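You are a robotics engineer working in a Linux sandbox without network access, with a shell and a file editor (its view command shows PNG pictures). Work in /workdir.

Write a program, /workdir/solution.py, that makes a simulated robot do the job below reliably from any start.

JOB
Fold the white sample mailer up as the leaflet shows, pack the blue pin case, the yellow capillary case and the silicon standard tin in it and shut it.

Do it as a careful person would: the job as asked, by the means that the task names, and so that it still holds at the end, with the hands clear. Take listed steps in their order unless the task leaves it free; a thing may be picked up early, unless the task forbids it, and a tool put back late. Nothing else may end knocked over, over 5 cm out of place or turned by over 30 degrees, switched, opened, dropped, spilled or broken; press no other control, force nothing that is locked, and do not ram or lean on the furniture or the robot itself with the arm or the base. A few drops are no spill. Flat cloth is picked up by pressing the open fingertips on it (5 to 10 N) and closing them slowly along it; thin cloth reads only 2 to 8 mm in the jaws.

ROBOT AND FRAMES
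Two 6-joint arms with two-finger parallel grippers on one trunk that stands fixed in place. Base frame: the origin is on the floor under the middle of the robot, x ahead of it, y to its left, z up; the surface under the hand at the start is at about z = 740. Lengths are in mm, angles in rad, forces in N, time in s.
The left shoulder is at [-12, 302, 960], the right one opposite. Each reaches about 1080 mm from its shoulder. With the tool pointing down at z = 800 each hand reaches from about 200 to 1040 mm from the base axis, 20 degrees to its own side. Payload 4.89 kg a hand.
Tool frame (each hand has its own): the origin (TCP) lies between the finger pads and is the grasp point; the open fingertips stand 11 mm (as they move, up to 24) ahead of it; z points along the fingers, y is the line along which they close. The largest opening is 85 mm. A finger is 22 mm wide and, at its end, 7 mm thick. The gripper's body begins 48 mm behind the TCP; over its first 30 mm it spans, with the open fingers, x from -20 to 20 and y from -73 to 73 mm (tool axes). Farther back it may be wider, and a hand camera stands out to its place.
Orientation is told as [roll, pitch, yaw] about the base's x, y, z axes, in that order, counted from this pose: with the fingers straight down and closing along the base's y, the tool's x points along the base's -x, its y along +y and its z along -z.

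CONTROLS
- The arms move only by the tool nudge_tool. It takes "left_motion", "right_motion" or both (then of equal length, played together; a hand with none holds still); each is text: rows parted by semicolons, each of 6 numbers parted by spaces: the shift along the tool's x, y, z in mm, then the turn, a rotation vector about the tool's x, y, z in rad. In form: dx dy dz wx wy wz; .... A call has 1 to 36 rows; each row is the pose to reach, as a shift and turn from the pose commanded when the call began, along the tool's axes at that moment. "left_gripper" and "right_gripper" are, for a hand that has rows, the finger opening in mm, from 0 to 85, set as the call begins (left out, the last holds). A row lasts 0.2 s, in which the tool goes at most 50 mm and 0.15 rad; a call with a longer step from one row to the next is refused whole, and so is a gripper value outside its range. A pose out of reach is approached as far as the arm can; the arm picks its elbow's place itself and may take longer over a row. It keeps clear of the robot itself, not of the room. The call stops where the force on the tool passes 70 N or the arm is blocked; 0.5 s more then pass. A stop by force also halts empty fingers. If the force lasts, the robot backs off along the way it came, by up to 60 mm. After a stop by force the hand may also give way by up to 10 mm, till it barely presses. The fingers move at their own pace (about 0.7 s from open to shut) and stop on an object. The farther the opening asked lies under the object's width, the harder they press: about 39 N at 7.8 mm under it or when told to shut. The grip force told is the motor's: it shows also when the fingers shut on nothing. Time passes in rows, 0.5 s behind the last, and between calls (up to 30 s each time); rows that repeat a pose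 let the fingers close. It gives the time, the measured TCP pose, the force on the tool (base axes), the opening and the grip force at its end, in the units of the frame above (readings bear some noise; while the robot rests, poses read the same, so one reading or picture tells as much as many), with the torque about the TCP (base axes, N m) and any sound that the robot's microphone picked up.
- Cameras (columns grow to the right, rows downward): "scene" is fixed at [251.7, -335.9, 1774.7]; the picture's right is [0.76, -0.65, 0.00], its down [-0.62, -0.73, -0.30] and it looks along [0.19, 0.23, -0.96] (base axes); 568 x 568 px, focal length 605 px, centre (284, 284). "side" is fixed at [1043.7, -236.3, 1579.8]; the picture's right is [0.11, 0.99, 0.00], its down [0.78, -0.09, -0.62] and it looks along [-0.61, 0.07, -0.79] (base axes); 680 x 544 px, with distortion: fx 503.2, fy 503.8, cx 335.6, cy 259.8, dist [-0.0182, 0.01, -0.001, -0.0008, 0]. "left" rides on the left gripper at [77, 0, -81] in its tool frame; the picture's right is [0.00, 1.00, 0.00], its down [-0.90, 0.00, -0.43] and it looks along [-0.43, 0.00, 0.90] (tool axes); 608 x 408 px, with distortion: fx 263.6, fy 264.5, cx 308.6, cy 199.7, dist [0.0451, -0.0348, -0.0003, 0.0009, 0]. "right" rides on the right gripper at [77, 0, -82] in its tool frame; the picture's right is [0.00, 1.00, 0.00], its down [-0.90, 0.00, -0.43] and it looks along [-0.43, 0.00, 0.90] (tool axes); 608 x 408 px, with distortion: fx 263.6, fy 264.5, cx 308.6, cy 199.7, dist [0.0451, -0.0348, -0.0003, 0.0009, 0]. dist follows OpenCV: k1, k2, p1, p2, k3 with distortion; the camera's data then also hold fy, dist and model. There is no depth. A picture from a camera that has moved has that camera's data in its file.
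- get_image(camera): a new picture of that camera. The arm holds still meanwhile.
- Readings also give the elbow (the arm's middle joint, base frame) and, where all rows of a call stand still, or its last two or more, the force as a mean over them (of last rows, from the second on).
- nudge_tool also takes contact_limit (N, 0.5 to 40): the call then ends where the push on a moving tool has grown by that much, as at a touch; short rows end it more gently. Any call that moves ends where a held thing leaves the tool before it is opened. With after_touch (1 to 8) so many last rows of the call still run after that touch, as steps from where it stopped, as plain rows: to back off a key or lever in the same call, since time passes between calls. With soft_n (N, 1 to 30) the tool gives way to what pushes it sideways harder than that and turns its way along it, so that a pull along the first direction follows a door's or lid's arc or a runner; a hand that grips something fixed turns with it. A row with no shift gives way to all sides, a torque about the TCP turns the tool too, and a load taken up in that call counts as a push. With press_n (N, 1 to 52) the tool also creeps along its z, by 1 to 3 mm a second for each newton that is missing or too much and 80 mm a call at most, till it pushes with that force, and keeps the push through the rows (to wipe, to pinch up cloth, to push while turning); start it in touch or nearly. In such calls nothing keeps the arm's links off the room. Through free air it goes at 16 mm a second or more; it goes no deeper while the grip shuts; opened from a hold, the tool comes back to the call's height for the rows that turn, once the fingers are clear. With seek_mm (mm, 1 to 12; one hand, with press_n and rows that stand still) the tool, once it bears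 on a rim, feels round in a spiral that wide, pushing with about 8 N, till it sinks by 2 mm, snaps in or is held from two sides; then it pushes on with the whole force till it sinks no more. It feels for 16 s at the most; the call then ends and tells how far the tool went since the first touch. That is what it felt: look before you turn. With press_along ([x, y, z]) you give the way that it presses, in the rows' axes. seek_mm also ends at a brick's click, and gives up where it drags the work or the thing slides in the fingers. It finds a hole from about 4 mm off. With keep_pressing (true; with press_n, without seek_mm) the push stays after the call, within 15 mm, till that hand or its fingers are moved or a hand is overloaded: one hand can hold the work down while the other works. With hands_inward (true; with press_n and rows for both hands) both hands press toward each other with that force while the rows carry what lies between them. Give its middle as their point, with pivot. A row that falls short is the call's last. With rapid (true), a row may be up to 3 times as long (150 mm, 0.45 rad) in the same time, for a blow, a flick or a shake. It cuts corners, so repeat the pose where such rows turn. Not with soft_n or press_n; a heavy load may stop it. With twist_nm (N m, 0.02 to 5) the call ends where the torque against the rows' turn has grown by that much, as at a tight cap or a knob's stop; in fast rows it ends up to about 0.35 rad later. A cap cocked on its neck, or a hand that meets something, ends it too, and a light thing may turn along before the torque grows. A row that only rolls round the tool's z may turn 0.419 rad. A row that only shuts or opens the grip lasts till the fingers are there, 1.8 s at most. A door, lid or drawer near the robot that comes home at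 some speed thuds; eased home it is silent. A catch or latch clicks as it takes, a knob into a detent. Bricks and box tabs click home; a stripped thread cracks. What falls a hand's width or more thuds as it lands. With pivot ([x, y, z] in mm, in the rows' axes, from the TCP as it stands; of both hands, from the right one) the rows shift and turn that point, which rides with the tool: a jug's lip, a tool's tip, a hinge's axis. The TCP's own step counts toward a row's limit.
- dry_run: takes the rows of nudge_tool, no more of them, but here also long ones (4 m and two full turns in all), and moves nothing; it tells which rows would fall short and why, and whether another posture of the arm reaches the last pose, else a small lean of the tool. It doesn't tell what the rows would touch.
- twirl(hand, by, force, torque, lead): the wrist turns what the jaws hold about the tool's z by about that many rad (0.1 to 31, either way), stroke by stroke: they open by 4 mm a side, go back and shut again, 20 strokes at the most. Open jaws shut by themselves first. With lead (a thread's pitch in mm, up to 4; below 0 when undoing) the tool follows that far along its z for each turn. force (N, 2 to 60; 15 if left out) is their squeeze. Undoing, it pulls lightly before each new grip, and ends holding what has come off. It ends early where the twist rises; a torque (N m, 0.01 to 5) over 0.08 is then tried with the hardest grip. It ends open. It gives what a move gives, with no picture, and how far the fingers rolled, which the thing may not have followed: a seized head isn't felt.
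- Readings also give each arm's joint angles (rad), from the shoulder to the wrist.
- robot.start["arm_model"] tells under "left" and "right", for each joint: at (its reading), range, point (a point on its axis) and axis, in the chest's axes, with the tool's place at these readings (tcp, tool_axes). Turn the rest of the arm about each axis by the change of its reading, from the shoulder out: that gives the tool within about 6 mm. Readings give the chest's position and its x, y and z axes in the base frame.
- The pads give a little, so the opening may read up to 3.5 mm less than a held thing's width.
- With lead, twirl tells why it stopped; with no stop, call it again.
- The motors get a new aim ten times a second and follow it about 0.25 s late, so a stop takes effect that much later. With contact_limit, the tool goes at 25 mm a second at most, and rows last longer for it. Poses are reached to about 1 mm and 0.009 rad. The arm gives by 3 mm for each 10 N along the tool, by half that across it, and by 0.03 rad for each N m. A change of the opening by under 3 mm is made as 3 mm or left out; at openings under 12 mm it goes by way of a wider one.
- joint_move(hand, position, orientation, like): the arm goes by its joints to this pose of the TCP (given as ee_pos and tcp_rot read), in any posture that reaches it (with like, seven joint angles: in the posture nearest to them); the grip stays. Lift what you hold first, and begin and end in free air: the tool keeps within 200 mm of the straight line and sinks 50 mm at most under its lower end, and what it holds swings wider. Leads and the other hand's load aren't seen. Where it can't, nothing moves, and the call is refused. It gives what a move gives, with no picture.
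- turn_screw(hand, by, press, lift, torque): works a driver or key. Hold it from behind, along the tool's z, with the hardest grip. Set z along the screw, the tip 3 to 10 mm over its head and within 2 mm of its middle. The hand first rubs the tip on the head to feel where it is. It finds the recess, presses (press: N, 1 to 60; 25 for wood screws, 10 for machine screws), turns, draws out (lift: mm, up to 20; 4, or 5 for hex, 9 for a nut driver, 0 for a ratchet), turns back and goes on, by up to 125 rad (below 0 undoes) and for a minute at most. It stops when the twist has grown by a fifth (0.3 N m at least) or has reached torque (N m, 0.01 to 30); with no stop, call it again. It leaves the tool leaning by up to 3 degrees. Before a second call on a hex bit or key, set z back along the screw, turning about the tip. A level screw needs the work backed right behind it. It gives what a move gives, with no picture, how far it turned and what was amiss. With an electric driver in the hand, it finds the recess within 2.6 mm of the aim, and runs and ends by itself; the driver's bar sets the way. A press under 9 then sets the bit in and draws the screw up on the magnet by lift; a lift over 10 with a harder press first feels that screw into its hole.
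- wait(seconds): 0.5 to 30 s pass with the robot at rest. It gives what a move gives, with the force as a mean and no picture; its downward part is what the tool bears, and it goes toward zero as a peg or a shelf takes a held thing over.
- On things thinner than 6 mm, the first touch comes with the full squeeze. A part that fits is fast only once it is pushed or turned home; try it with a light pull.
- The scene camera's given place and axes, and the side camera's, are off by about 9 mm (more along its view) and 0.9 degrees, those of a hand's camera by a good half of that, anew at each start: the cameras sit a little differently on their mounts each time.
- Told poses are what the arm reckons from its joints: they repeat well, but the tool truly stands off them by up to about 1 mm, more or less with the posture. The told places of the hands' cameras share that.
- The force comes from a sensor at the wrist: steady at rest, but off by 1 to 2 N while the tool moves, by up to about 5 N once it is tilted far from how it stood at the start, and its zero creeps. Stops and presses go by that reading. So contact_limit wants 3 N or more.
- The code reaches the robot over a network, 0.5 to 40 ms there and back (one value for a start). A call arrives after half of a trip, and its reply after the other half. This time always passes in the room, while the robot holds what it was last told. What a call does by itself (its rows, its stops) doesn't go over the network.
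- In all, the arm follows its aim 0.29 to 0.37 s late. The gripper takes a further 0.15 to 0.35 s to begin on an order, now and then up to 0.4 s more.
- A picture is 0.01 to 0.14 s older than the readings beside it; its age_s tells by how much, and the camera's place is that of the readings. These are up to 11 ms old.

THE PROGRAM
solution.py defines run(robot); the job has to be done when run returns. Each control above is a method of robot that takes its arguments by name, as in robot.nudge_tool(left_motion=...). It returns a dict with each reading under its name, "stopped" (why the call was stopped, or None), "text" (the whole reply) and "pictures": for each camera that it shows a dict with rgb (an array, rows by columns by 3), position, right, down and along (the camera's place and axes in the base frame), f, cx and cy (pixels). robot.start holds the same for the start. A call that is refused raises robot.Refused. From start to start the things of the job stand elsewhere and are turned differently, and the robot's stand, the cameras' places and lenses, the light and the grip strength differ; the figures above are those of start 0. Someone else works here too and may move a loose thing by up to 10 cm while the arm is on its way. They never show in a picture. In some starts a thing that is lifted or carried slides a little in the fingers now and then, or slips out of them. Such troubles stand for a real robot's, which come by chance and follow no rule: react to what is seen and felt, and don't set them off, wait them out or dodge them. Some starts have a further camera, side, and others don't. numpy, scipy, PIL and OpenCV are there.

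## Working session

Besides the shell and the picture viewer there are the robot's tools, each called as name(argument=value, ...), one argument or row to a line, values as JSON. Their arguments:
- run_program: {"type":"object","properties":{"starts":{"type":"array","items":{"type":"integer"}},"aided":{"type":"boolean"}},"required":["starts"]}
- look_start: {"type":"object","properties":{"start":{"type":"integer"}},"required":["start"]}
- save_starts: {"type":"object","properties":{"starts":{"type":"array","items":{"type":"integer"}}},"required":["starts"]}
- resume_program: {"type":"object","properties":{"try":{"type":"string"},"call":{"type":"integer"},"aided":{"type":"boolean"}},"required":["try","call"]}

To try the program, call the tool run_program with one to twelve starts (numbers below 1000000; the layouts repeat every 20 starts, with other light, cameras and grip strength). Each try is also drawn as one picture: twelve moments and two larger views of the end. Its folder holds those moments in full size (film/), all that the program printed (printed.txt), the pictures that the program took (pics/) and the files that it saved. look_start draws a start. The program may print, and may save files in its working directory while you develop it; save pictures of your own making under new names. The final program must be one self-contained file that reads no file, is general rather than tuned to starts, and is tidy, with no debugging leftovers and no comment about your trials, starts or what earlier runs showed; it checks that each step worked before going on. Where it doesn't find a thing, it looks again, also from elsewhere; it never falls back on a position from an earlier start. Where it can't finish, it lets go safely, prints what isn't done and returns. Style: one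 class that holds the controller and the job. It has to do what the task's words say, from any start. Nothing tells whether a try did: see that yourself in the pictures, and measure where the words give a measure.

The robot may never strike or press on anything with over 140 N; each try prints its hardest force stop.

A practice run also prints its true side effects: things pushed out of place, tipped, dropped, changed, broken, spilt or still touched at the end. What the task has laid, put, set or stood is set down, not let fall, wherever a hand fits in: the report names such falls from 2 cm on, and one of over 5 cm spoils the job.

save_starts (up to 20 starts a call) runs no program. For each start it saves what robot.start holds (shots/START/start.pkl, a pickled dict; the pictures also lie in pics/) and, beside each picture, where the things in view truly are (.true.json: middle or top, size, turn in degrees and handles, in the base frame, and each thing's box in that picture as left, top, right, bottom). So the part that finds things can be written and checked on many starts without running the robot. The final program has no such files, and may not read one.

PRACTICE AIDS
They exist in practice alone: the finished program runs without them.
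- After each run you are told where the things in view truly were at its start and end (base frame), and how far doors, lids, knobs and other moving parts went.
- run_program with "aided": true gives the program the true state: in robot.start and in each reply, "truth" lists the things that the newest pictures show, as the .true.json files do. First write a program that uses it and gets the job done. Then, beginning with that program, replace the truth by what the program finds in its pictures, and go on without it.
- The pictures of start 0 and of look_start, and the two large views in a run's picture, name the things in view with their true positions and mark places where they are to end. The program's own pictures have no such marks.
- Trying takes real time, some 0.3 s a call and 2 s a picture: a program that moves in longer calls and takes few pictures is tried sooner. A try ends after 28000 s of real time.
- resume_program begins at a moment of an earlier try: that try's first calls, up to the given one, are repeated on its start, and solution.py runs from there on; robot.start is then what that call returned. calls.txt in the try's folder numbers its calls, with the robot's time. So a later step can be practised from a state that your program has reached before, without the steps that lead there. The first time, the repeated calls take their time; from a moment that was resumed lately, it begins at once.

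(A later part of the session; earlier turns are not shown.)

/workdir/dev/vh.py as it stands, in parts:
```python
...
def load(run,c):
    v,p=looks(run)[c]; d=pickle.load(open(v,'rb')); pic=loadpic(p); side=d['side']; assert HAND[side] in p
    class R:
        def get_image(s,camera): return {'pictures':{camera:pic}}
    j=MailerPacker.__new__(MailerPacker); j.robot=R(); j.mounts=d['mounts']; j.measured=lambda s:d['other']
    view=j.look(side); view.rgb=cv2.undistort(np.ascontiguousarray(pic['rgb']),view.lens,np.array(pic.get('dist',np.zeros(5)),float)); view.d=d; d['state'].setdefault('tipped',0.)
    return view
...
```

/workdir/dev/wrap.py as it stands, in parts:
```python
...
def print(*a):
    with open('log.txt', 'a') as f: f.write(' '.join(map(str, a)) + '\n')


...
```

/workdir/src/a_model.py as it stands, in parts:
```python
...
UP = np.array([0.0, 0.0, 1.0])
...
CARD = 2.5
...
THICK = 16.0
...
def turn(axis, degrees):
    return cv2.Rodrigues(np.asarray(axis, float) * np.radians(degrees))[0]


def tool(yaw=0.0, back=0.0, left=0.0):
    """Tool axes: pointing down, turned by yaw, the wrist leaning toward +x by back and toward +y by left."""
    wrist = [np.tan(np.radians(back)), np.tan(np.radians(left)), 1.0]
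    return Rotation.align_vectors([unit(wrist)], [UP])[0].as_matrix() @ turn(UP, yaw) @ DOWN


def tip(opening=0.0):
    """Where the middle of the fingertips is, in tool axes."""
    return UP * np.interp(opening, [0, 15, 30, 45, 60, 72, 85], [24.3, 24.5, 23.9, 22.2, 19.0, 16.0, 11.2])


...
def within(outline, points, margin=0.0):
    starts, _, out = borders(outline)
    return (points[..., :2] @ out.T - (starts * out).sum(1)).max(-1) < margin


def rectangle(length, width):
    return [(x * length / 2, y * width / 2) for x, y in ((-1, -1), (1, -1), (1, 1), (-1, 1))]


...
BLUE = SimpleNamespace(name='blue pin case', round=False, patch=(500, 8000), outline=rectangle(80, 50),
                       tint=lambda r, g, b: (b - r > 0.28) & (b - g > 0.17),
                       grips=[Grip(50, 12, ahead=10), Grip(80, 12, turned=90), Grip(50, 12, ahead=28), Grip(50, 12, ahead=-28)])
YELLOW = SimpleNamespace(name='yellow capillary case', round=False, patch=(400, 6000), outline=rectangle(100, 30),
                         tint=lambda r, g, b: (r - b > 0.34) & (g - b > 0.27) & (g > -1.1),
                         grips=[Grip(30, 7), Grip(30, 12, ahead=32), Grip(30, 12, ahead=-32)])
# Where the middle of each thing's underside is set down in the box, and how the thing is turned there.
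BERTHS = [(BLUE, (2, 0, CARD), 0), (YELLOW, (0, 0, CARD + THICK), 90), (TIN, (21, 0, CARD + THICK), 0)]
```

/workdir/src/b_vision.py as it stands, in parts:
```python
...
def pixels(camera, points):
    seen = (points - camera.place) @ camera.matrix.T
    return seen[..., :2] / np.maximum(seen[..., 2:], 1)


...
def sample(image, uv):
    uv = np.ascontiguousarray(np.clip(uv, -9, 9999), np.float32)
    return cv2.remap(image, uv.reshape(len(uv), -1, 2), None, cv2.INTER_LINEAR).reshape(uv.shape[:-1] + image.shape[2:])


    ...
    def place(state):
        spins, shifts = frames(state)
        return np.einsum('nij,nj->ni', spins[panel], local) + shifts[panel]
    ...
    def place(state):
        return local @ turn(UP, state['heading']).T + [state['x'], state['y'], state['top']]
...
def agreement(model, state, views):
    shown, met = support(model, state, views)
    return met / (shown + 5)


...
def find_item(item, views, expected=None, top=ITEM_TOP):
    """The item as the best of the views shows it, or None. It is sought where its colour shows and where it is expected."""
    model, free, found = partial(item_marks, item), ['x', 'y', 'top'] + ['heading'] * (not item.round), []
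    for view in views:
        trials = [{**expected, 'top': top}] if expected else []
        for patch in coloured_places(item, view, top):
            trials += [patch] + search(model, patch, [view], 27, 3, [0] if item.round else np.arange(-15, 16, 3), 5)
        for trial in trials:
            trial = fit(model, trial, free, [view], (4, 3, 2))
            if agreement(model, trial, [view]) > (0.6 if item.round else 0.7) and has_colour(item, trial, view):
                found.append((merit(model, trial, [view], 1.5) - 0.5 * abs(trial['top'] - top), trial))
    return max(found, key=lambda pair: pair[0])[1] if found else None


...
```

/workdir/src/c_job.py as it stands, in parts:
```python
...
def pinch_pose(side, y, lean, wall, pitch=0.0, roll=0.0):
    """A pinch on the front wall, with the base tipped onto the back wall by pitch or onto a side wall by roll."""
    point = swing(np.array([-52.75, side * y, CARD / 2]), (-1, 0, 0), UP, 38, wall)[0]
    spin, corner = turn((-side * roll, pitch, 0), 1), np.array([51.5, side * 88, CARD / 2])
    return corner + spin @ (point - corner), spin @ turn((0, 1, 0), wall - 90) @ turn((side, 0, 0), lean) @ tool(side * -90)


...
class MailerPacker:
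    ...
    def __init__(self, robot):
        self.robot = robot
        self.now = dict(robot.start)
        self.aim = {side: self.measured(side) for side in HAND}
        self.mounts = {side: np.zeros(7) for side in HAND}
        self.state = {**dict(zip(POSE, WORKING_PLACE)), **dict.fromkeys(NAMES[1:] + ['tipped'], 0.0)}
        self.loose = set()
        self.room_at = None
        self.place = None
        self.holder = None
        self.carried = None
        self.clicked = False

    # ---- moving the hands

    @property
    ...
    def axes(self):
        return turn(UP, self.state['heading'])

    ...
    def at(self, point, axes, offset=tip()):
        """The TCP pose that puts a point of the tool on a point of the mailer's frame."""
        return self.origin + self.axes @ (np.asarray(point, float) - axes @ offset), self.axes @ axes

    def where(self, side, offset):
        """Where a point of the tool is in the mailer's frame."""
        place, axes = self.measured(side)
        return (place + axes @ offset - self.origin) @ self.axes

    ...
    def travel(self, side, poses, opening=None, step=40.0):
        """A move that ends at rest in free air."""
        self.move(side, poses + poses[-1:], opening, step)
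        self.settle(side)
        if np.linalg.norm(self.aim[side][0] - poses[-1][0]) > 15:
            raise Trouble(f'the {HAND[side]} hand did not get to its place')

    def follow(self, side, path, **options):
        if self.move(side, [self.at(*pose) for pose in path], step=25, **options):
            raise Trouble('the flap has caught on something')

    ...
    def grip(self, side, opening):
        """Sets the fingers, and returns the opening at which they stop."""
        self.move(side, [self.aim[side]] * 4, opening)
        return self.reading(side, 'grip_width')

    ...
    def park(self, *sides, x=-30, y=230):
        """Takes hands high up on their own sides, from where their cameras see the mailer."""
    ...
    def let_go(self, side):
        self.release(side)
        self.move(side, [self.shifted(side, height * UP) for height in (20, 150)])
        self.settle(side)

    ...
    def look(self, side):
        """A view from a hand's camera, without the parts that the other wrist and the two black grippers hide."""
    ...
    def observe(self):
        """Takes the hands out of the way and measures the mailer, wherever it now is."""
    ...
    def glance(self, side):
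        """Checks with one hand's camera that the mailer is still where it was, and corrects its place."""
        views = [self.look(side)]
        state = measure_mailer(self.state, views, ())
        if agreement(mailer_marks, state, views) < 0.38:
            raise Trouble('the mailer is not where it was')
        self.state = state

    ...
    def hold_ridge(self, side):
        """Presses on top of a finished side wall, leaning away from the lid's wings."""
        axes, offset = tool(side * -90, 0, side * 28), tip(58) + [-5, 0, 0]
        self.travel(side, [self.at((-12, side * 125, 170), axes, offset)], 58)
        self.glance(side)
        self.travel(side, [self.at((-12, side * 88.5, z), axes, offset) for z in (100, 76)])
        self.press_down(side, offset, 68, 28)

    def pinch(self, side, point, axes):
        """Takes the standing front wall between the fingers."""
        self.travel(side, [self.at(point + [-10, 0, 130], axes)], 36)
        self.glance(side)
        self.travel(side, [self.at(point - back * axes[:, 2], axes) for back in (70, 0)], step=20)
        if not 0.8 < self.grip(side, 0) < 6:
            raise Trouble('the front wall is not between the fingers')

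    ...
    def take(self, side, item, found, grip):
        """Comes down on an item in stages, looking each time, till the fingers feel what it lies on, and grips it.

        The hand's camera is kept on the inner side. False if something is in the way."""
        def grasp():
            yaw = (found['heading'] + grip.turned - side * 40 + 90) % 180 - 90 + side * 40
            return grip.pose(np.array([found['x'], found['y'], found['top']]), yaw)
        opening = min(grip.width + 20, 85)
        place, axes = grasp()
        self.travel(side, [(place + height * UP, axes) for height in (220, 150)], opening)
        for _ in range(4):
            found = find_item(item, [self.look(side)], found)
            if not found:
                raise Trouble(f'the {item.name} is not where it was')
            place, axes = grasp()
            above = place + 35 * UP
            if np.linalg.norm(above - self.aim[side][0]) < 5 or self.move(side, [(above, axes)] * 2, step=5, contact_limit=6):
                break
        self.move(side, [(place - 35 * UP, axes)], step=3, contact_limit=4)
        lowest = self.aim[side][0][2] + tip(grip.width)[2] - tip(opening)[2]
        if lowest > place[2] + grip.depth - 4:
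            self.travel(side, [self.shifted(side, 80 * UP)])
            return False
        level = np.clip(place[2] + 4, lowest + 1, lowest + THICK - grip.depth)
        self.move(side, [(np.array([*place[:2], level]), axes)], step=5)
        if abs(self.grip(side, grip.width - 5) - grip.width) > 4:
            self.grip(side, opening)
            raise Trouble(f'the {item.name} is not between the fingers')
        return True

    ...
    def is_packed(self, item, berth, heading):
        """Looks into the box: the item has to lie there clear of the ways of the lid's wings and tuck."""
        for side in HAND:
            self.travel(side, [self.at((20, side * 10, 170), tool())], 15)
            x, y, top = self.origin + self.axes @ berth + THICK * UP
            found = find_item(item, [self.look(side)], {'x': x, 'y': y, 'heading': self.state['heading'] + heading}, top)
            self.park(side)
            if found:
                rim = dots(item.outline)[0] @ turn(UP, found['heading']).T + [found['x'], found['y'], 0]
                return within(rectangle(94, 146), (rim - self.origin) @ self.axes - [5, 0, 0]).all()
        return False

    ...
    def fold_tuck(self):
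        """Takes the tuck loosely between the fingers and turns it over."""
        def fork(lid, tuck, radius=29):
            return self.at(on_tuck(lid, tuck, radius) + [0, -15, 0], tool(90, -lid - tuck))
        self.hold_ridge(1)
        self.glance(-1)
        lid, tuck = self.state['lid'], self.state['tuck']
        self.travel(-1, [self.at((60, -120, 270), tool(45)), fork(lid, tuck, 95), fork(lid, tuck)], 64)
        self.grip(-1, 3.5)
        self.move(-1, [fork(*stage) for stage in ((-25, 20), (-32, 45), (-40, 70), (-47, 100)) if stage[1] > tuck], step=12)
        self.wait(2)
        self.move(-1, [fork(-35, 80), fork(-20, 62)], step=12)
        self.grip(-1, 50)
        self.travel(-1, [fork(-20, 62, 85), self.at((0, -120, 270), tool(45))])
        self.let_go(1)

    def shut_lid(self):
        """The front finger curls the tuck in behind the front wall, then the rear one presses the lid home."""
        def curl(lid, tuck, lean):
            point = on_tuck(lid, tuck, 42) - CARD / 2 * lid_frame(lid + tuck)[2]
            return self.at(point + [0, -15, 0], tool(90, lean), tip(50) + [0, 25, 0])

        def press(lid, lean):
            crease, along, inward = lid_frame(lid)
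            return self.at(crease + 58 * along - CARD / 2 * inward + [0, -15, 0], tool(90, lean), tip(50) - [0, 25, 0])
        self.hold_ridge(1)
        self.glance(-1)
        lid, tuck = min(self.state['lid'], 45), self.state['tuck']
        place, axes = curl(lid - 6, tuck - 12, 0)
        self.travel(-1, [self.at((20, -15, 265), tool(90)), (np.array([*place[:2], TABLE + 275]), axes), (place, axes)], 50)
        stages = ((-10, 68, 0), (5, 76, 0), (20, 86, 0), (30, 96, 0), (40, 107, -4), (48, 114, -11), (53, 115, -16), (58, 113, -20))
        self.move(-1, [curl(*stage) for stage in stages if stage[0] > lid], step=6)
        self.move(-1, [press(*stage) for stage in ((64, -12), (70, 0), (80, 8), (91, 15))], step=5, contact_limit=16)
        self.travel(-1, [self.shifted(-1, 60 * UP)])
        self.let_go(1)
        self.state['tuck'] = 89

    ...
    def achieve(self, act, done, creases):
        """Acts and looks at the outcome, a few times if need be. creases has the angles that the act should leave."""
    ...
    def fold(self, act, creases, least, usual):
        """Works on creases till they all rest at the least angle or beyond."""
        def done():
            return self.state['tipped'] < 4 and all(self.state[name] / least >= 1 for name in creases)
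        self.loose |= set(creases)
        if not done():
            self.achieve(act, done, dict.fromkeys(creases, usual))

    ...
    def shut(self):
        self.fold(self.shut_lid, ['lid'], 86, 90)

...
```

View /tmp/a.png

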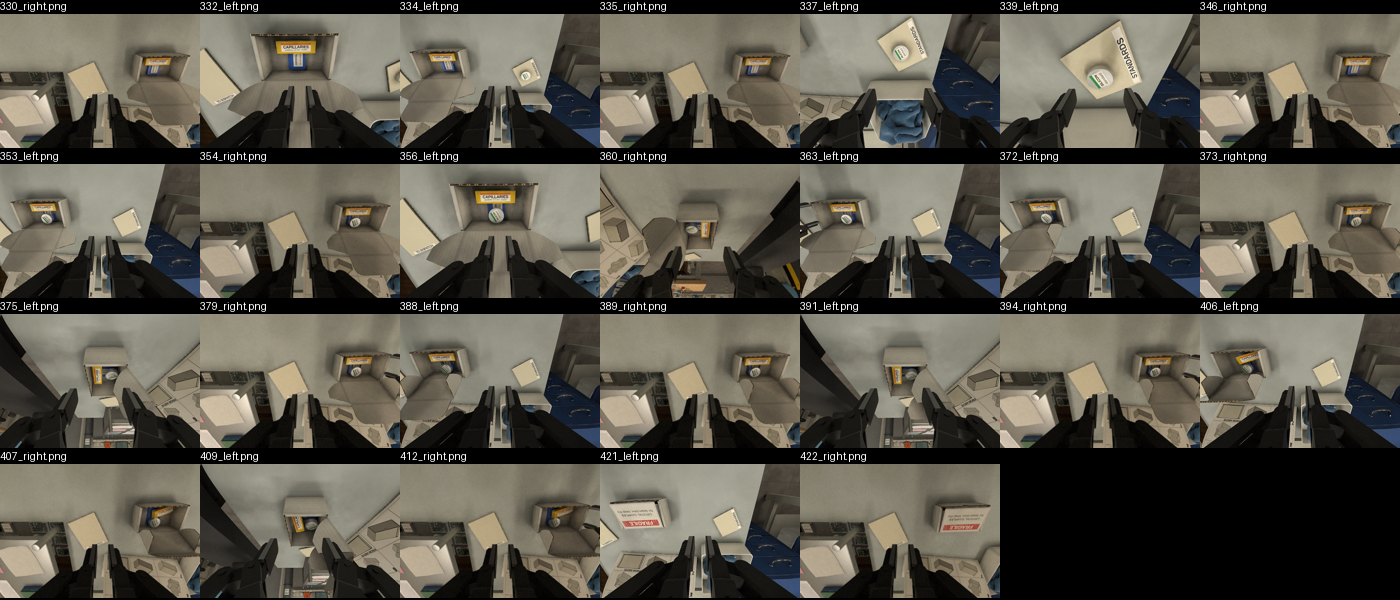

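```bash
cd /workdir; python3 - <<'E'
from PIL import Image, ImageDraw
L=[('391_left',(220,80,420,280)),('394_right',(400,70,600,270)),('406_left',(10,60,210,260)),('407_right',(400,70,600,270)),('409_left',(220,80,420,280)),('421_left',(10,60,210,260))]
W=Image.new('RGB',(3*380,2*380))
for i,(p,b) in enumerate(L):
    im=Image.open(f'runs/064_start213/pics/{p}.png').convert('RGB').crop(b).resize((380,380),Image.LANCZOS); W.paste(im,((i%3)*380,(i//3)*380)); ImageDraw.Draw(W).text(((i%3)*380,(i//3)*380),p,fill='white')
W.save('/tmp/a.png')
E
sed -n 340,358p runs/064_start213/calls.txt | tr '\n' ';'; grep -h "OBS" runs/064*/log.txt runs/061*/log.txt | grep -E "Lid=(8|9)" | sed 's/.*Fro/Fro/' | cut -c1-100
```

```text
340 804.0 s get_image;341 817.5 s nudge_tool;342 817.5 s get_image;343 819.1 s nudge_tool;344 821.2 s nudge_tool;345 821.2 s get_image;346 825.2 s nudge_tool;347 831.5 s nudge_tool;348 834.4 s nudge_tool;349 836.9 s wait;350 838.6 s nudge_tool;351 840.9 s nudge_tool;352 843.8 s nudge_tool;353 845.0 s nudge_tool;354 846.3 s nudge_tool;355 849.8 s nudge_tool;356 849.8 s get_image;357 849.9 s get_image;358 865.3 s nudge_tool;Fro=89 Bac=91 Lid=89 Tuc=87 lWin=112 rWin=110 
Fro=89 Bac=92 Lid=89 Tuc=98 lWin=109 rWin=108 
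Fro=89 Bac=91 Lid=89 Tuc=97 lWin=111 rWin=108 
Fro=89 Bac=91 Lid=90 Tuc=87 lWin=110 rWin=108 
Fro=89 Bac=91 Lid=89 Tuc=100 lWin=111 rWin=109 
Fro=89 Bac=92 Lid=89 Tuc=99 lWin=109 rWin=108 
Fro=89 Bac=90 Lid=94 Tuc=95 lWin=114 rWin=111 
Fro=89 Bac=91 Lid=89 Tuc=94 lWin=112 rWin=109 
Fro=89 Bac=92 Lid=89 Tuc=97 lWin=108 rWin=108 
Fro=89 Bac=91 Lid=89 Tuc=89 lWin=110 rWin=109 
Fro=90 Bac=91 Lid=90 Tuc=101 lWin=112 rWin=109 
Fro=89 Bac=91 Lid=90 Tuc=97 lWin=112(95) rWin=109(95) 
Fro=89 Bac=91 Lid=90 Tuc=87 lWin=111(95) rWin=108(93) 
Fro=89 Bac=91 Lid=90 Tuc=97 lWin=108(97) rWin=108(95) 
Fro=89 Bac=91 Lid=89 Tuc=88 lWin=110(95) rWin=108(95) 
Fro=89 Bac=91 Lid=89 Tuc=87 lWin=110(95) rWin=108(98) 
Fro=89 Bac=91 Lid=90 Tuc=87 lWin=111(96) rWin=113(96) 
Fro=89 Bac=91 Lid=90 Tuc=86 lWin=111(94) rWin=111(94) 
Fro=89 Bac=91 Lid=90 Tuc=86 lWin=111(95) rWin=108(96) 
Fro=89 Bac=91 Lid=90 Tuc=93 lWin=111(95) rWin=108(95) 
Fro=89 Bac=91 Lid=91 Tuc=98 lWin=108(95) rWin=110(96) 
Fro=89 Bac=91 Lid=90 Tuc=87 lWin=107(95) rWin=112(95) 
```

View /tmp/a.png

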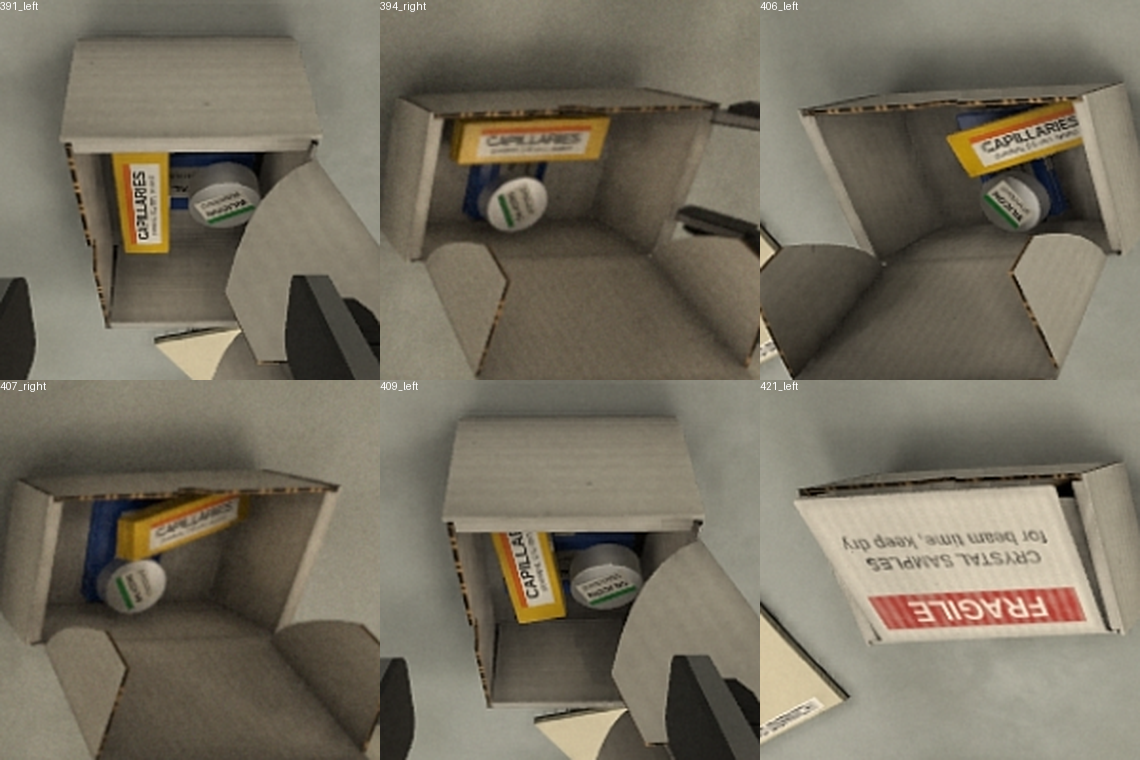

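```bash
cd /workdir; grep -h "shut_lid r" runs/064*/log.txt runs/061*/log.txt | cut -c6-80; cat dev/itemtest.py | head -40; sed -n 1,30p dev/vh.py; grep -n get_image runs/064_start201/calls.txt | sed -n '/^27[0-9]/p' | tr '\n' ' '; ls runs/064_start201/*.pkl | grep v2[6-9] | tr '\n' ' ' | sed 's#runs/064_start201/##g'
```

```text
shut_lid r c383 F [-0. -2.  2.] tip [-30. -15.  77.] w50 
shut_lid r c391 F [-1.  1.  5.] tip [-30. -15.  78.] w51 
shut_lid r c365 F [1. 0. 4.] tip [-30. -15.  78.] w50 
shut_lid r c365 F [-0. -1.  4.] tip [-29. -16.  78.] w51 
shut_lid r c365 F [0. 0. 4.] tip [-29. -15.  78.] w50 
shut_lid r c391 F [-1. -0.  3.] tip [-29. -15.  79.] w51 
shut_lid r c365 F [ 7. -2. 13.] tip [-26. -15.  83.] w52 
shut_lid r c369 F [-1.  1.  3.] tip [-30. -15.  78.] w50 
shut_lid r c365 F [-2. -1.  2.] tip [-30. -15.  78.] w50 
shut_lid r c365 F [-0. -2.  4.] tip [-30. -14.  78.] w50 
shut_lid r c365 F [1. 1. 4.] tip [-29. -14.  77.] w50 
shut_lid r c381 F [-0. -1.  2.] tip [-29. -15.  77.] w50 
shut_lid r c366 F [-1.  1.  3.] tip [-29. -16.  77.] w48 
shut_lid r c369 F [-0.  1.  4.] tip [-30. -16.  77.] w50 
shut_lid r c410 F [-0. -0.  4.] tip [-29. -14.  78.] w50 
shut_lid r c365 F [ 1. -1.  4.] tip [-29. -15.  78.] w51 
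shut_lid r c391 F [ 0. -1.  3.] tip [-30. -15.  78.] w50 
shut_lid r c366 F [0. 2. 4.] tip [-30. -15.  77.] w51 
shut_lid r c379 F [-1. -1.  2.] tip [-29. -15.  77.] w50 
shut_lid r c388 F [ 0. -1.  3.] tip [-30. -15.  77.] w49 
shut_lid r c382 F [-1. -1.  3.] tip [-30. -15.  77.] w51 
shut_lid r c367 F [ 0. -0.  3.] tip [-30. -14.  77.] w50 
shut_lid r c367 F [ 0. -0.  3.] tip [-30. -14.  77.] w50 
exec(open('/workdir/dev/vh.py').read())
S=pickle.load(open('/workdir/dev/itemset.pkl','rb')); ITEMS=(TIN,BLUE,YELLOW)
def one(s):
    run,c,k,C,yaw,dist=s; v=load(run,c); t0=time.time()
    f=find_item(ITEMS[k],[v],None,C[2]+8); dt=time.time()-t0
    if not f: return s,None,dt
    return s,(np.hypot(f['x']-C[0],f['y']-C[1]),0 if k==0 else abs((f['heading']-yaw+90)%180-90),agreement(partial(item_marks,ITEMS[k]),f,[v])),dt
if __name__=='__main__':
    from multiprocessing import Pool
    ks=eval(sys.argv[1]) if len(sys.argv)>1 else (0,1,2)
    with Pool(2) as p: R=p.map(one,[s for s in S if s[2] in ks and abs(s[3][2]-756)<2])
    for k in ks:
        r=[x for x in R if x[0][2]==k]; ok=[x for x in r if x[1] and x[1][0]<12 and x[1][1]<4]
        print(ITEMS[k].name,len(ok),'of',len(r),'err',np.percentile([x[1][0] for x in ok],[50,95]),'agree',np.percentile([x[1][2] for x in ok],[5,50]),'t %.2f'%np.mean([x[2] for x in r]))
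        print('   missed',' '.join('%s:%d(%.0f)'%(x[0][0].replace('_start','s'),x[0][1],x[0][5]) for x in r if not x[1]))
        print('   wrong',' '.join('%s:%d%s'%(x[0][0].replace('_start','s'),x[0][1],np.round(x[1],1)) for x in r if x[1] and x not in ok))
import sys,time,glob,pickle,os; sys.path.insert(0,'/workdir/dev')
from tools import loadpic
exec(open('/workdir/src/a_model.py').read()+open('/workdir/src/b_vision.py').read()+open('/workdir/src/c_job.py').read())
np.set_printoptions(suppress=True,precision=2,linewidth=200)
def looks(run):
    d=glob.glob('/workdir/runs/%s*'%run)[0]; V=sorted(glob.glob(d+'/v*.pkl'),key=lambda f:int(os.path.basename(f)[1:-4]))
    P=sorted([f for f in glob.glob(d+'/pics/*.png') if ('left' in f or 'right' in f) and '/000_' not in f],key=lambda f:int(os.path.basename(f).split('_')[0]))
    P=P[len(P)-len(V):]
    return {int(os.path.basename(v)[1:-4]):(v,p) for v,p in zip(V,P)}
def load(run,c):
    v,p=looks(run)[c]; d=pickle.load(open(v,'rb')); pic=loadpic(p); side=d['side']; assert HAND[side] in p
    class R:
        def get_image(s,camera): return {'pictures':{camera:pic}}
    j=MailerPacker.__new__(MailerPacker); j.robot=R(); j.mounts=d['mounts']; j.measured=lambda s:d['other']
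    view=j.look(side); view.rgb=cv2.undistort(np.ascontiguousarray(pic['rgb']),view.lens,np.array(pic.get('dist',np.zeros(5)),float)); view.d=d; d['state'].setdefault('tipped',0.)
    return view
def draw(view,state,model=mailer_marks,size=420,box=None):
    m=model(state,view.camera); f=match(view,view.camera,m,state,1.5); uv=pixels(view.camera,m.place(state))
    ok=f.shown; a=np.maximum(uv[ok].min(0)-15,0).astype(int); b=(uv[ok].max(0)+15).astype(int)
    if box: a,b=np.array(box[:2]),np.array(box[2:])
    im=view.rgb[a[1]:b[1],a[0]:b[0]]; k=size/max(im.shape[:2]); im=cv2.resize(im,None,fx=k,fy=k,interpolation=cv2.INTER_CUBIC)
    for p,l,c in zip(uv[ok],m.line[ok],f.clear[ok]):
        q=((p-a+0.5)*k-0.5)*16; cv2.circle(im,(int(q[0]),int(q[1])),14,((255,0,0) if c<0.4 else (0,0,255) if l else (0,200,0)),-1,cv2.LINE_AA,4)
    return im
def sheet(ims,cols=2,out='/tmp/s.png'):
    H=max(i.shape[0] for i in ims); W=max(i.shape[1] for i in ims); ims=[np.pad(i,((0,H-i.shape[0]),(0,W-i.shape[1]),(0,0))) for i in ims]
    while len(ims)%cols: ims.append(ims[0]*0)
    cv2.imwrite(out,np.vstack([np.hstack(ims[k:k+cols]) for k in range(0,len(ims),cols)])[...,::-1])
def short(s): return '%.1f %.1f %.1f | '%tuple(s[n] for n in POSE)+' '.join('%s=%.0f'%(''.join(w[0] for w in n.split()[:-1])+n.split()[-1][:3].title(),s[n]) for n in NAMES[1:] if abs(s[n])>1.5)
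def truth(*views):
270:270 648.0 s get_image 272:272 656.6 s get_image 274:274 659.9 s get_image 275:275 659.9 s get_image 277:277 662.2 s get_image 279:279 668.2 s get_image v260.pkl v262.pkl v264.pkl v266.pkl v269.pkl v270.pkl v272.pkl v274.pkl v275.pkl v277.pkl v279.pkl v285.pkl v292.pkl v293.pkl v295.pkl v297.pkl v298.pkl 
```

```bash
cd /workdir; cp -r src dev/src_064; python3 - <<'E'
def sub(p,*pairs):
    s=open(p).read()
    for a,b in pairs:
        assert s.count(a)==1,a
        s=s.replace(a,b)
    open(p,'w').write(s)
sub('src/b_vision.py',("trials = [{**expected, 'top': top}] if expected else []","trials = [{**expected, 'top': level} for level in {top, expected['top']}] if expected else []"))
sub('src/a_model.py',("(BLUE, (2, 0, CARD), 0)","(BLUE, (3, 0, CARD), 0)"))
sub('src/c_job.py',
("level = np.clip(place[2] + 4, lowest + 1, lowest + THICK - grip.depth)","level = max(np.clip(lowest + THICK - grip.depth, place[2] - 4, place[2] + 4), lowest + 1)"),
('''"""Looks into the box: the item has to lie there clear of the ways of the lid's wings and tuck."""''','''"""Looks into the box: the item has to lie there, clear of the ways of the lid's wings."""'''),
("{'x': x, 'y': y, 'heading': self.state['heading'] + heading}, top)","{'x': x, 'y': y, 'top': top, 'heading': self.state['heading'] + heading}, top)"),
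("within(rectangle(94, 146), (rim - self.origin) @ self.axes - [5, 0, 0]).all()","within(rectangle(112, 146), (rim - self.origin) @ self.axes).all()"),
('''    def shut_lid(self):
''','''    def clear_tuck_way(self):
        """Looks down along the inside of the front wall, and tips the mailer back if a case has to slide away from there."""
        self.travel(1, [self.at((36, 0, 240), tool())], 15)
        view, strip = self.look(1), np.array([(-46.5, y, CARD + THICK) for y in range(-72, 73)])
        self.park(1)
        colours = sample(view.log, pixels(view.camera, self.origin + strip @ self.axes.T))
        if any(case.tint(*colours.T).sum() > 5 for case in (BLUE, YELLOW)):
            way = [pinch_pose(-1, 32, 0, 90, pitch) for pitch in np.linspace(0, 48, 17)]
            self.pinch(-1, *way[0])
            self.follow(-1, way + way[::-1])
            self.let_go(-1)
            self.observe()

    def shut_lid(self):
'''),
('''        self.hold_ridge(1)
        self.glance(-1)
        lid, tuck = min(''','''        if self.state['lid'] < 0:
            self.clear_tuck_way()
        self.hold_ridge(1)
        self.glance(-1)
        lid, tuck = min('''),
('''step=5, contact_limit=16)
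''','''step=5, contact_limit=16)
        self.pressed_home = self.where(-1, tip(50) - [0, 25, 0])[2] < 75
'''),
("        self.clicked = False\n\n    # ---- moving","        self.clicked = False\n        self.pressed_home = False\n\n    # ---- moving"),
("        self.fold(self.shut_lid, ['lid'], 86, 90)","        self.achieve(self.shut_lid, lambda: self.pressed_home and self.state['lid'] > 86, {'lid': 90})"))
E
cat > /tmp/t201.py <<'E'
exec(open('/workdir/dev/vh.py').read())
for c,e in ((264,dict(x=387.5,y=-172.9,top=754.9,heading=176.1)),(266,dict(x=387.5,y=-172.9,top=754.9,heading=176.1)),(279,dict(x=388.9,y=-172.9,top=752.2,heading=176.2))):
    v=load('064_start201',c); f=find_item(BLUE,[v],e); print(c,f and (np.round([f[k] for k in ('x','y','top','heading')],1),round(agreement(partial(item_marks,BLUE),f,[v]),2)))
# the strip test on the views into the box
for run in sorted(glob.glob('/workdir/runs/06[14]*')):
    r=os.path.basename(run); L=open(run+'/log.txt').read()
    m=re.findall(r'item silico c(\d+).*\n== fold_wing',L)
    if not m: continue
    v=load(r,int(m[-1])); s=v.d['state']; o=np.array([s['x'],s['y'],740]); A=turn(UP,s['heading']); out=[]
    for x in (-49,-46.5,-44,-42,-40,-36):
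        col=sample(v.log,pixels(v.camera,o+np.array([(x,y,18.5) for y in range(-72,73)])@A.T)); out.append('%d/%d'%(BLUE.tint(*col.T).sum(),YELLOW.tint(*col.T).sum()))
    print(r,out)
E
python3 /tmp/t201.py
```

```text
264 (array([ 388.1, -172.6,  754.1,  176. ]), np.float64(0.92))
266 (array([ 387.9, -172.8,  754. ,  176. ]), np.float64(0.92))
279 (array([ 388.4, -172.6,  753.8,  176. ]), np.float64(0.92))
061_start124 ['0/14', '0/0', '0/0', '0/0', '0/0', '0/108']
061_start125 ['0/3', '0/1', '0/0', '0/0', '0/0', '0/106']
061_start126 ['0/31', '0/0', '0/0', '0/0', '0/0', '0/99']
061_start127 ['0/0', '0/0', '0/0', '0/0', '0/0', '0/102']
061_start129 ['0/16', '0/2', '0/0', '0/0', '0/0', '0/108']
061_start132 ['0/8', '0/0', '0/0', '0/0', '0/0', '0/107']
061_start133 ['0/1', '0/0', '0/0', '0/0', '0/0', '0/107']
061_start134 ['0/25', '0/3', '0/0', '0/0', '0/0', '0/106']
061_start135 ['0/38', '0/0', '0/0', '0/0', '0/0', '0/73']
061_start137 ['0/4', '0/0', '0/0', '0/0', '0/0', '0/102']
061_start139 ['0/0', '0/0', '0/0', '0/0', '0/0', '0/104']
064_start200 ['0/0', '0/5', '0/0', '0/0', '0/0', '0/107']
064_start202 ['0/5', '0/0', '0/0', '0/0', '0/11', '0/106']
064_start203 ['0/0', '0/0', '0/0', '0/0', '0/0', '0/105']
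064_start208 ['0/0', '0/0', '0/0', '0/0', '0/0', '0/90']
064_start211 ['0/0', '0/0', '0/0', '0/0', '0/0', '0/106']
064_start212 ['0/0', '0/13', '0/1', '0/0', '0/0', '0/105']
064_start213 ['0/0', '0/0', '0/0', '0/0', '0/0', '0/106']
064_start215 ['0/26', '0/0', '0/0', '0/0', '0/0', '0/106']
064_start216 ['0/15', '0/3', '0/0', '0/0', '0/0', '0/108']
064_start218 ['0/0', '0/0', '0/0', '0/0', '0/23', '0/82']
064_start219 ['0/7', '0/0', '0/0', '0/0', '0/0', '0/108']
```

```bash
cd /workdir; ls; wc -l src/*; cat dev/build.py; ls tries 2>/dev/null | tail -5
```

```text
dev
pics
runs
shots
solution.py
src
start0
  230 src/a_model.py
  269 src/b_vision.py
  766 src/c_job.py
 1265 total
"""build.py final | dev [ck=RUN:CALL] [watch=a,b] [stop=key,key]"""
import sys,glob,zlib,base64,re
src=''.join(open('/workdir/src/'+f).read() for f in ('a_model.py','b_vision.py','c_job.py'))
if sys.argv[1]=='dev':
    o=dict(a.split('=',1) for a in sys.argv[2:]); res={}
    for ck in filter(None,o.get('ck','').split(',')):
        run,c=ck.split(':'); d=glob.glob('/workdir/runs/%s*'%run)[0]
        res=base64.b64encode(zlib.compress(open('%s/ck%03d.pkl'%(d,int(c)),'rb').read())).decode()
    w=open('/workdir/dev/wrap.py').read().replace("RESUME.get(round(float(robot.start['clock']), 1)) if RESUME else None","RESUME")
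    src+=w+'\nRESUME=%r\nWATCH=%r\nSTOP=%r\n'%(res or None,o.get('watch','').split(',') if o.get('watch') else [],o.get('stop','').split(','))+(open(o['extra']).read() if 'extra' in o else '')
open('/workdir/solution.py','w').write(src); compile(src,'solution.py','exec'); print('built',len(src.split('\n')))
```

```bash
cd /workdir; cat src/a_model.py
```

```text
"""Folds the sample mailer up, packs the two cases and the tin in it and shuts it.

One hand holds the mailer while the other bends a crease well past its angle, so that it springs back to about square.
The hands' cameras, calibrated on the flat blank, fit a jointed model of the mailer to its edges before and after each step.
Places on the mailer are given in its own frame: origin on the table under the base's middle, x toward the lid, y to the left.
Lengths are in mm and angles in degrees; side is 1 for left and -1 for right.
"""
import re
from contextlib import suppress
from functools import partial
from itertools import product
from types import SimpleNamespace
from typing import NamedTuple

import cv2
import numpy as np
from scipy.ndimage import distance_transform_edt, maximum_filter
from scipy.optimize import least_squares
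from scipy.spatial.transform import Rotation

HAND = {1: 'left', -1: 'right'}
DOWN = np.diag([-1.0, 1.0, -1.0])
UP = np.array([0.0, 0.0, 1.0])
TABLE = 740.0
CARD = 2.5
POSE = ['x', 'y', 'heading']
WORKING_PLACE = np.array([440.0, 0.0, 0.0])
LEAST_EAR = 62
THICK = 16.0
ITEM_TOP = TABLE + 1.5 * THICK


class Grip(NamedTuple):
    """How a thing is held: across which width, how far under its top, how far off its middle, and the tool's turn and lean."""
    width: float
    depth: float
    ahead: float = 0
    turned: float = 0
    lean: float = 0

    def pose(self, top, yaw):
        axes = tool(yaw) @ turn((0, 1, 0), self.lean)
        return top - self.depth * UP + self.ahead * tool(yaw)[:, 0] - axes @ tip(self.width), axes


class Trouble(Exception):
    """A step went wrong and may be tried again."""


class Failure(Exception):
    """The job cannot go on."""


# ---------------------------------------------------------------- geometry

def unit(vector):
    return np.asarray(vector, float) / np.linalg.norm(vector)


def turn(axis, degrees):
    return cv2.Rodrigues(np.asarray(axis, float) * np.radians(degrees))[0]


def tool(yaw=0.0, back=0.0, left=0.0):
    """Tool axes: pointing down, turned by yaw, the wrist leaning toward +x by back and toward +y by left."""
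    wrist = [np.tan(np.radians(back)), np.tan(np.radians(left)), 1.0]
    return Rotation.align_vectors([unit(wrist)], [UP])[0].as_matrix() @ turn(UP, yaw) @ DOWN


def tip(opening=0.0):
    """Where the middle of the fingertips is, in tool axes."""
    return UP * np.interp(opening, [0, 15, 30, 45, 60, 72, 85], [24.3, 24.5, 23.9, 22.2, 19.0, 16.0, 11.2])


def foremost(axes, direction):
    """The point of the tool that lies on a face which the shut fingertips push in a direction."""
    way = axes.T @ unit(direction)
    return tip() + way * (11 * abs(way[0]) + 7 * abs(way[1]))


def between(start, poses, step):
    """The rows that lead from a pose through others, no longer than step each."""
    rows = []
    for (place, axes), (end, end_axes) in zip([start] + poses, poses):
        spin = Rotation.from_matrix(axes.T @ end_axes).as_rotvec()
        count = max(1, int(np.ceil(max(np.linalg.norm(end - place) / step, np.linalg.norm(spin) / 0.14))))
        rows += [(place + (end - place) * share, axes @ Rotation.from_rotvec(spin * share).as_matrix())
                 for share in np.arange(1, count + 1) / count]
    return rows


def motion_text(start, rows):
    place, axes = start
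    return '; '.join(' '.join(f'{value:.4f}' for value in (*(end - place) @ axes, *Rotation.from_matrix(axes.T @ end_axes).as_rotvec()))
                     for end, end_axes in rows)


def swing(crease, flat, toward, radius, angle):
    """A point on the outer face of a flap folded by angle, and the direction in which it goes on folding."""
    cos, sin = np.cos(np.radians(angle)), np.sin(np.radians(angle))
    flat, toward = np.asarray(flat, float), np.asarray(toward, float)
    onward = cos * toward - sin * flat
    return crease + radius * (cos * flat + sin * toward) - CARD / 2 * onward, onward


def lid_frame(angle):
    """The lid's crease, the direction in which the lid runs from it and the direction in which it shuts."""
    cos, sin = np.cos(np.radians(angle)), np.sin(np.radians(angle))
    return np.array([52.7, 0, 69.25]), np.array([-sin, 0, cos]), np.array([-cos, 0, -sin])


def on_tuck(lid, tuck, radius):
    crease, along, _ = lid_frame(lid)
    return crease + 99.5 * along + radius * lid_frame(lid + tuck)[1]


def borders(outline):
    """The sides of a convex outline: their starts, their ends and their outward normals."""
    starts = np.array(outline, float)
    ends = np.roll(starts, -1, axis=0)
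    out = (ends - starts)[:, ::-1] * [1, -1] / np.linalg.norm(ends - starts, axis=1, keepdims=True)
    return starts, ends, out * np.sign(out[0] @ (starts[0] - starts.mean(0)))


def dots(outline, spacing=4.0):
    """Points all along an outline, and the outward normal at each."""
    rows = []
    for start, end, out in zip(*borders(outline)):
        count = max(1, round(np.linalg.norm(end - start) / spacing))
        rows += [(*(start + (end - start) * (k + 0.5) / count), 0, *out, 0) for k in range(count)]
    return np.hsplit(np.array(rows), 2)


def within(outline, points, margin=0.0):
    starts, _, out = borders(outline)
    return (points[..., :2] @ out.T - (starts * out).sum(1)).max(-1) < margin


def rectangle(length, width):
    return [(x * length / 2, y * width / 2) for x, y in ((-1, -1), (1, -1), (1, 1), (-1, 1))]


# ---------------------------------------------------------------- the things of the job

def blank():
    """The mailer's panels as they lie flat: parent, direction away from the crease, and outline from the crease on."""
    panels = {
        'base': (None, None, rectangle(103, 176)),
        'front': ('base', (-1, 0), [(-51.5, -85), (-51.5, 85), (-119.5, 85), (-119.5, -85)]),
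        'back': ('base', (1, 0), [(51.5, -85), (51.5, 85), (119.5, 85), (119.5, -85)]),
        'lid': ('back', (1, 0), [(119.5, -77), (119.5, 77), (219, 77), (219, -77)]),
        'tuck': ('lid', (1, 0), [(219, -72.5), (219, 72.5), (262, 72.5), (275, 66), (280, 53),
                                 (280, -53), (275, -66), (262, -72.5)])}
    ear = [(116.5, 84.7), (54.5, 84.7), (54.5, 128), (58, 132.3), (100.5, 132.3), (116.5, 105.7)]
    for side, name in HAND.items():
        for part, parent, outline in (
                ('back ear', 'back', ear),
                ('front ear', 'front', [(-x, y) for x, y in ear]),
                ('wing', 'lid', [(213, 77), (122, 77), (125.3, 92), (134, 106.5), (149, 124), (165, 136), (193, 136)]),
                ('wall', 'base', [(-53, 88), (53, 88), (53, 156), (-53, 156)]),
                ('ridge', f'{name} wall', [(-49, 156), (49, 156), (49, 163), (-49, 163)]),
                ('liner', f'{name} ridge', [(-48, 163), (48, 163), (45.5, 229), (-45.5, 229)])):
            panels[f'{name} {part}'] = (parent, (0, side), [(x, side * y) for x, y in outline])
    return panels


PANELS = blank()
NAMES = list(PANELS)
CUT, SLOT = -1, -2


def mailer_edges():
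    """Points on the mailer's edges: their panel, place, outward normal and kind (CUT, SLOT or the crease they lie on)."""
    rows = [(0, x, side * 81.7, CARD / 2, 0, 1, 0, SLOT) for side in HAND for x in np.linspace(-9, 9, 7)]
    for index, (name, (parent, _, outline)) in enumerate(PANELS.items()):
        points, out = dots(outline)
        kind = np.full(len(points), CUT)
        for other, (its_parent, _, its_outline) in PANELS.items():
            if name == its_parent or other == parent:
                kind[within(its_outline, points, 0.4)] = index if other == parent else NAMES.index(other)
        notch = (name == 'front') & (kind == CUT) & (np.abs(points[:, 1]) < 13)
        rows += list(np.column_stack([np.full(len(points), index), points, out, kind])[~notch])
    table = np.array(rows)
    return SimpleNamespace(panel=table[:, 0].astype(int), point=table[:, 1:4], out=table[:, 4:7], kind=table[:, 7].astype(int))


EDGES = mailer_edges()


def shapes(crease):
    """The angles that a crease may have. A side wall may also be curled, and the mailer may rest tipped on its back wall."""
    *side, kind = crease.split()
    if kind == 'back':
        return [{'back': angle, 'tipped': 0.0} for angle in np.arange(0, 100, 1.5)]
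    if kind == 'tipped':
        return [{'back': angle, 'tipped': angle} for angle in np.arange(6, 50, 3.0)]
    if kind == 'wall':
        curls = [{f'{side[0]} ridge': ridge, f'{side[0]} liner': liner} for ridge, liner in ((0, 0), (55, 0), (55, 45), (92, 88))]
        return [{crease: angle, **curl} for curl in curls for angle in np.arange(0, 91, 3.0)]
    low, high, step = {'front': (0, 100, 3), 'lid': (-45, 92, 2)}.get(kind, (-15, 125, 3))
    return [{crease: angle} for angle in np.arange(low, high, float(step))]


def frames(state):
    """The rotations and shifts that take the panels from the flat blank to their places in the room."""
    spin, pitch, crease = turn(UP, state['heading']), turn((0, 1, 0), state['tipped']), np.array([51.5, 0, 0])
    placed = {'base': (spin @ pitch, [state['x'], state['y'], TABLE + CARD / 2] + spin @ (crease - pitch @ crease))}
    for name in NAMES[1:]:
        parent, (dx, dy), outline = PANELS[name]
        fold, crease = turn((dy, -dx, 0), state[name]), np.array([*outline[0], 0])
        spin, shift = placed[parent]
        placed[name] = spin @ fold, shift + spin @ (crease - fold @ crease)
    return [np.array(column) for column in zip(*placed.values())]


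# The tint is what sets a thing's colour apart, from the logarithms of red, green and blue against white; patch is its area.
# The first of its grips is the one for packing, the others serve to free it when it is hemmed in.
TIN = SimpleNamespace(name='silicon standard tin', round=True, patch=(25, 600),
                      outline=[(21 * np.cos(a), 21 * np.sin(a)) for a in np.arange(32) * np.pi / 16],
                      tint=lambda r, g, b: (g - r > 0.11) & (g - b > 0.05),
                      grips=[Grip(42, 10, lean=-12), Grip(42, 10, turned=90)])
BLUE = SimpleNamespace(name='blue pin case', round=False, patch=(500, 8000), outline=rectangle(80, 50),
                       tint=lambda r, g, b: (b - r > 0.28) & (b - g > 0.17),
                       grips=[Grip(50, 12, ahead=10), Grip(80, 12, turned=90), Grip(50, 12, ahead=28), Grip(50, 12, ahead=-28)])
YELLOW = SimpleNamespace(name='yellow capillary case', round=False, patch=(400, 6000), outline=rectangle(100, 30),
                         tint=lambda r, g, b: (r - b > 0.34) & (g - b > 0.27) & (g > -1.1),
                         grips=[Grip(30, 7), Grip(30, 12, ahead=32), Grip(30, 12, ahead=-32)])

# Where the middle of each thing's underside is set down in the box, and how the thing is turned there.
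BERTHS = [(BLUE, (3, 0, CARD), 0), (YELLOW, (0, 0, CARD + THICK), 90), (TIN, (21, 0, CARD + THICK), 0)]
```

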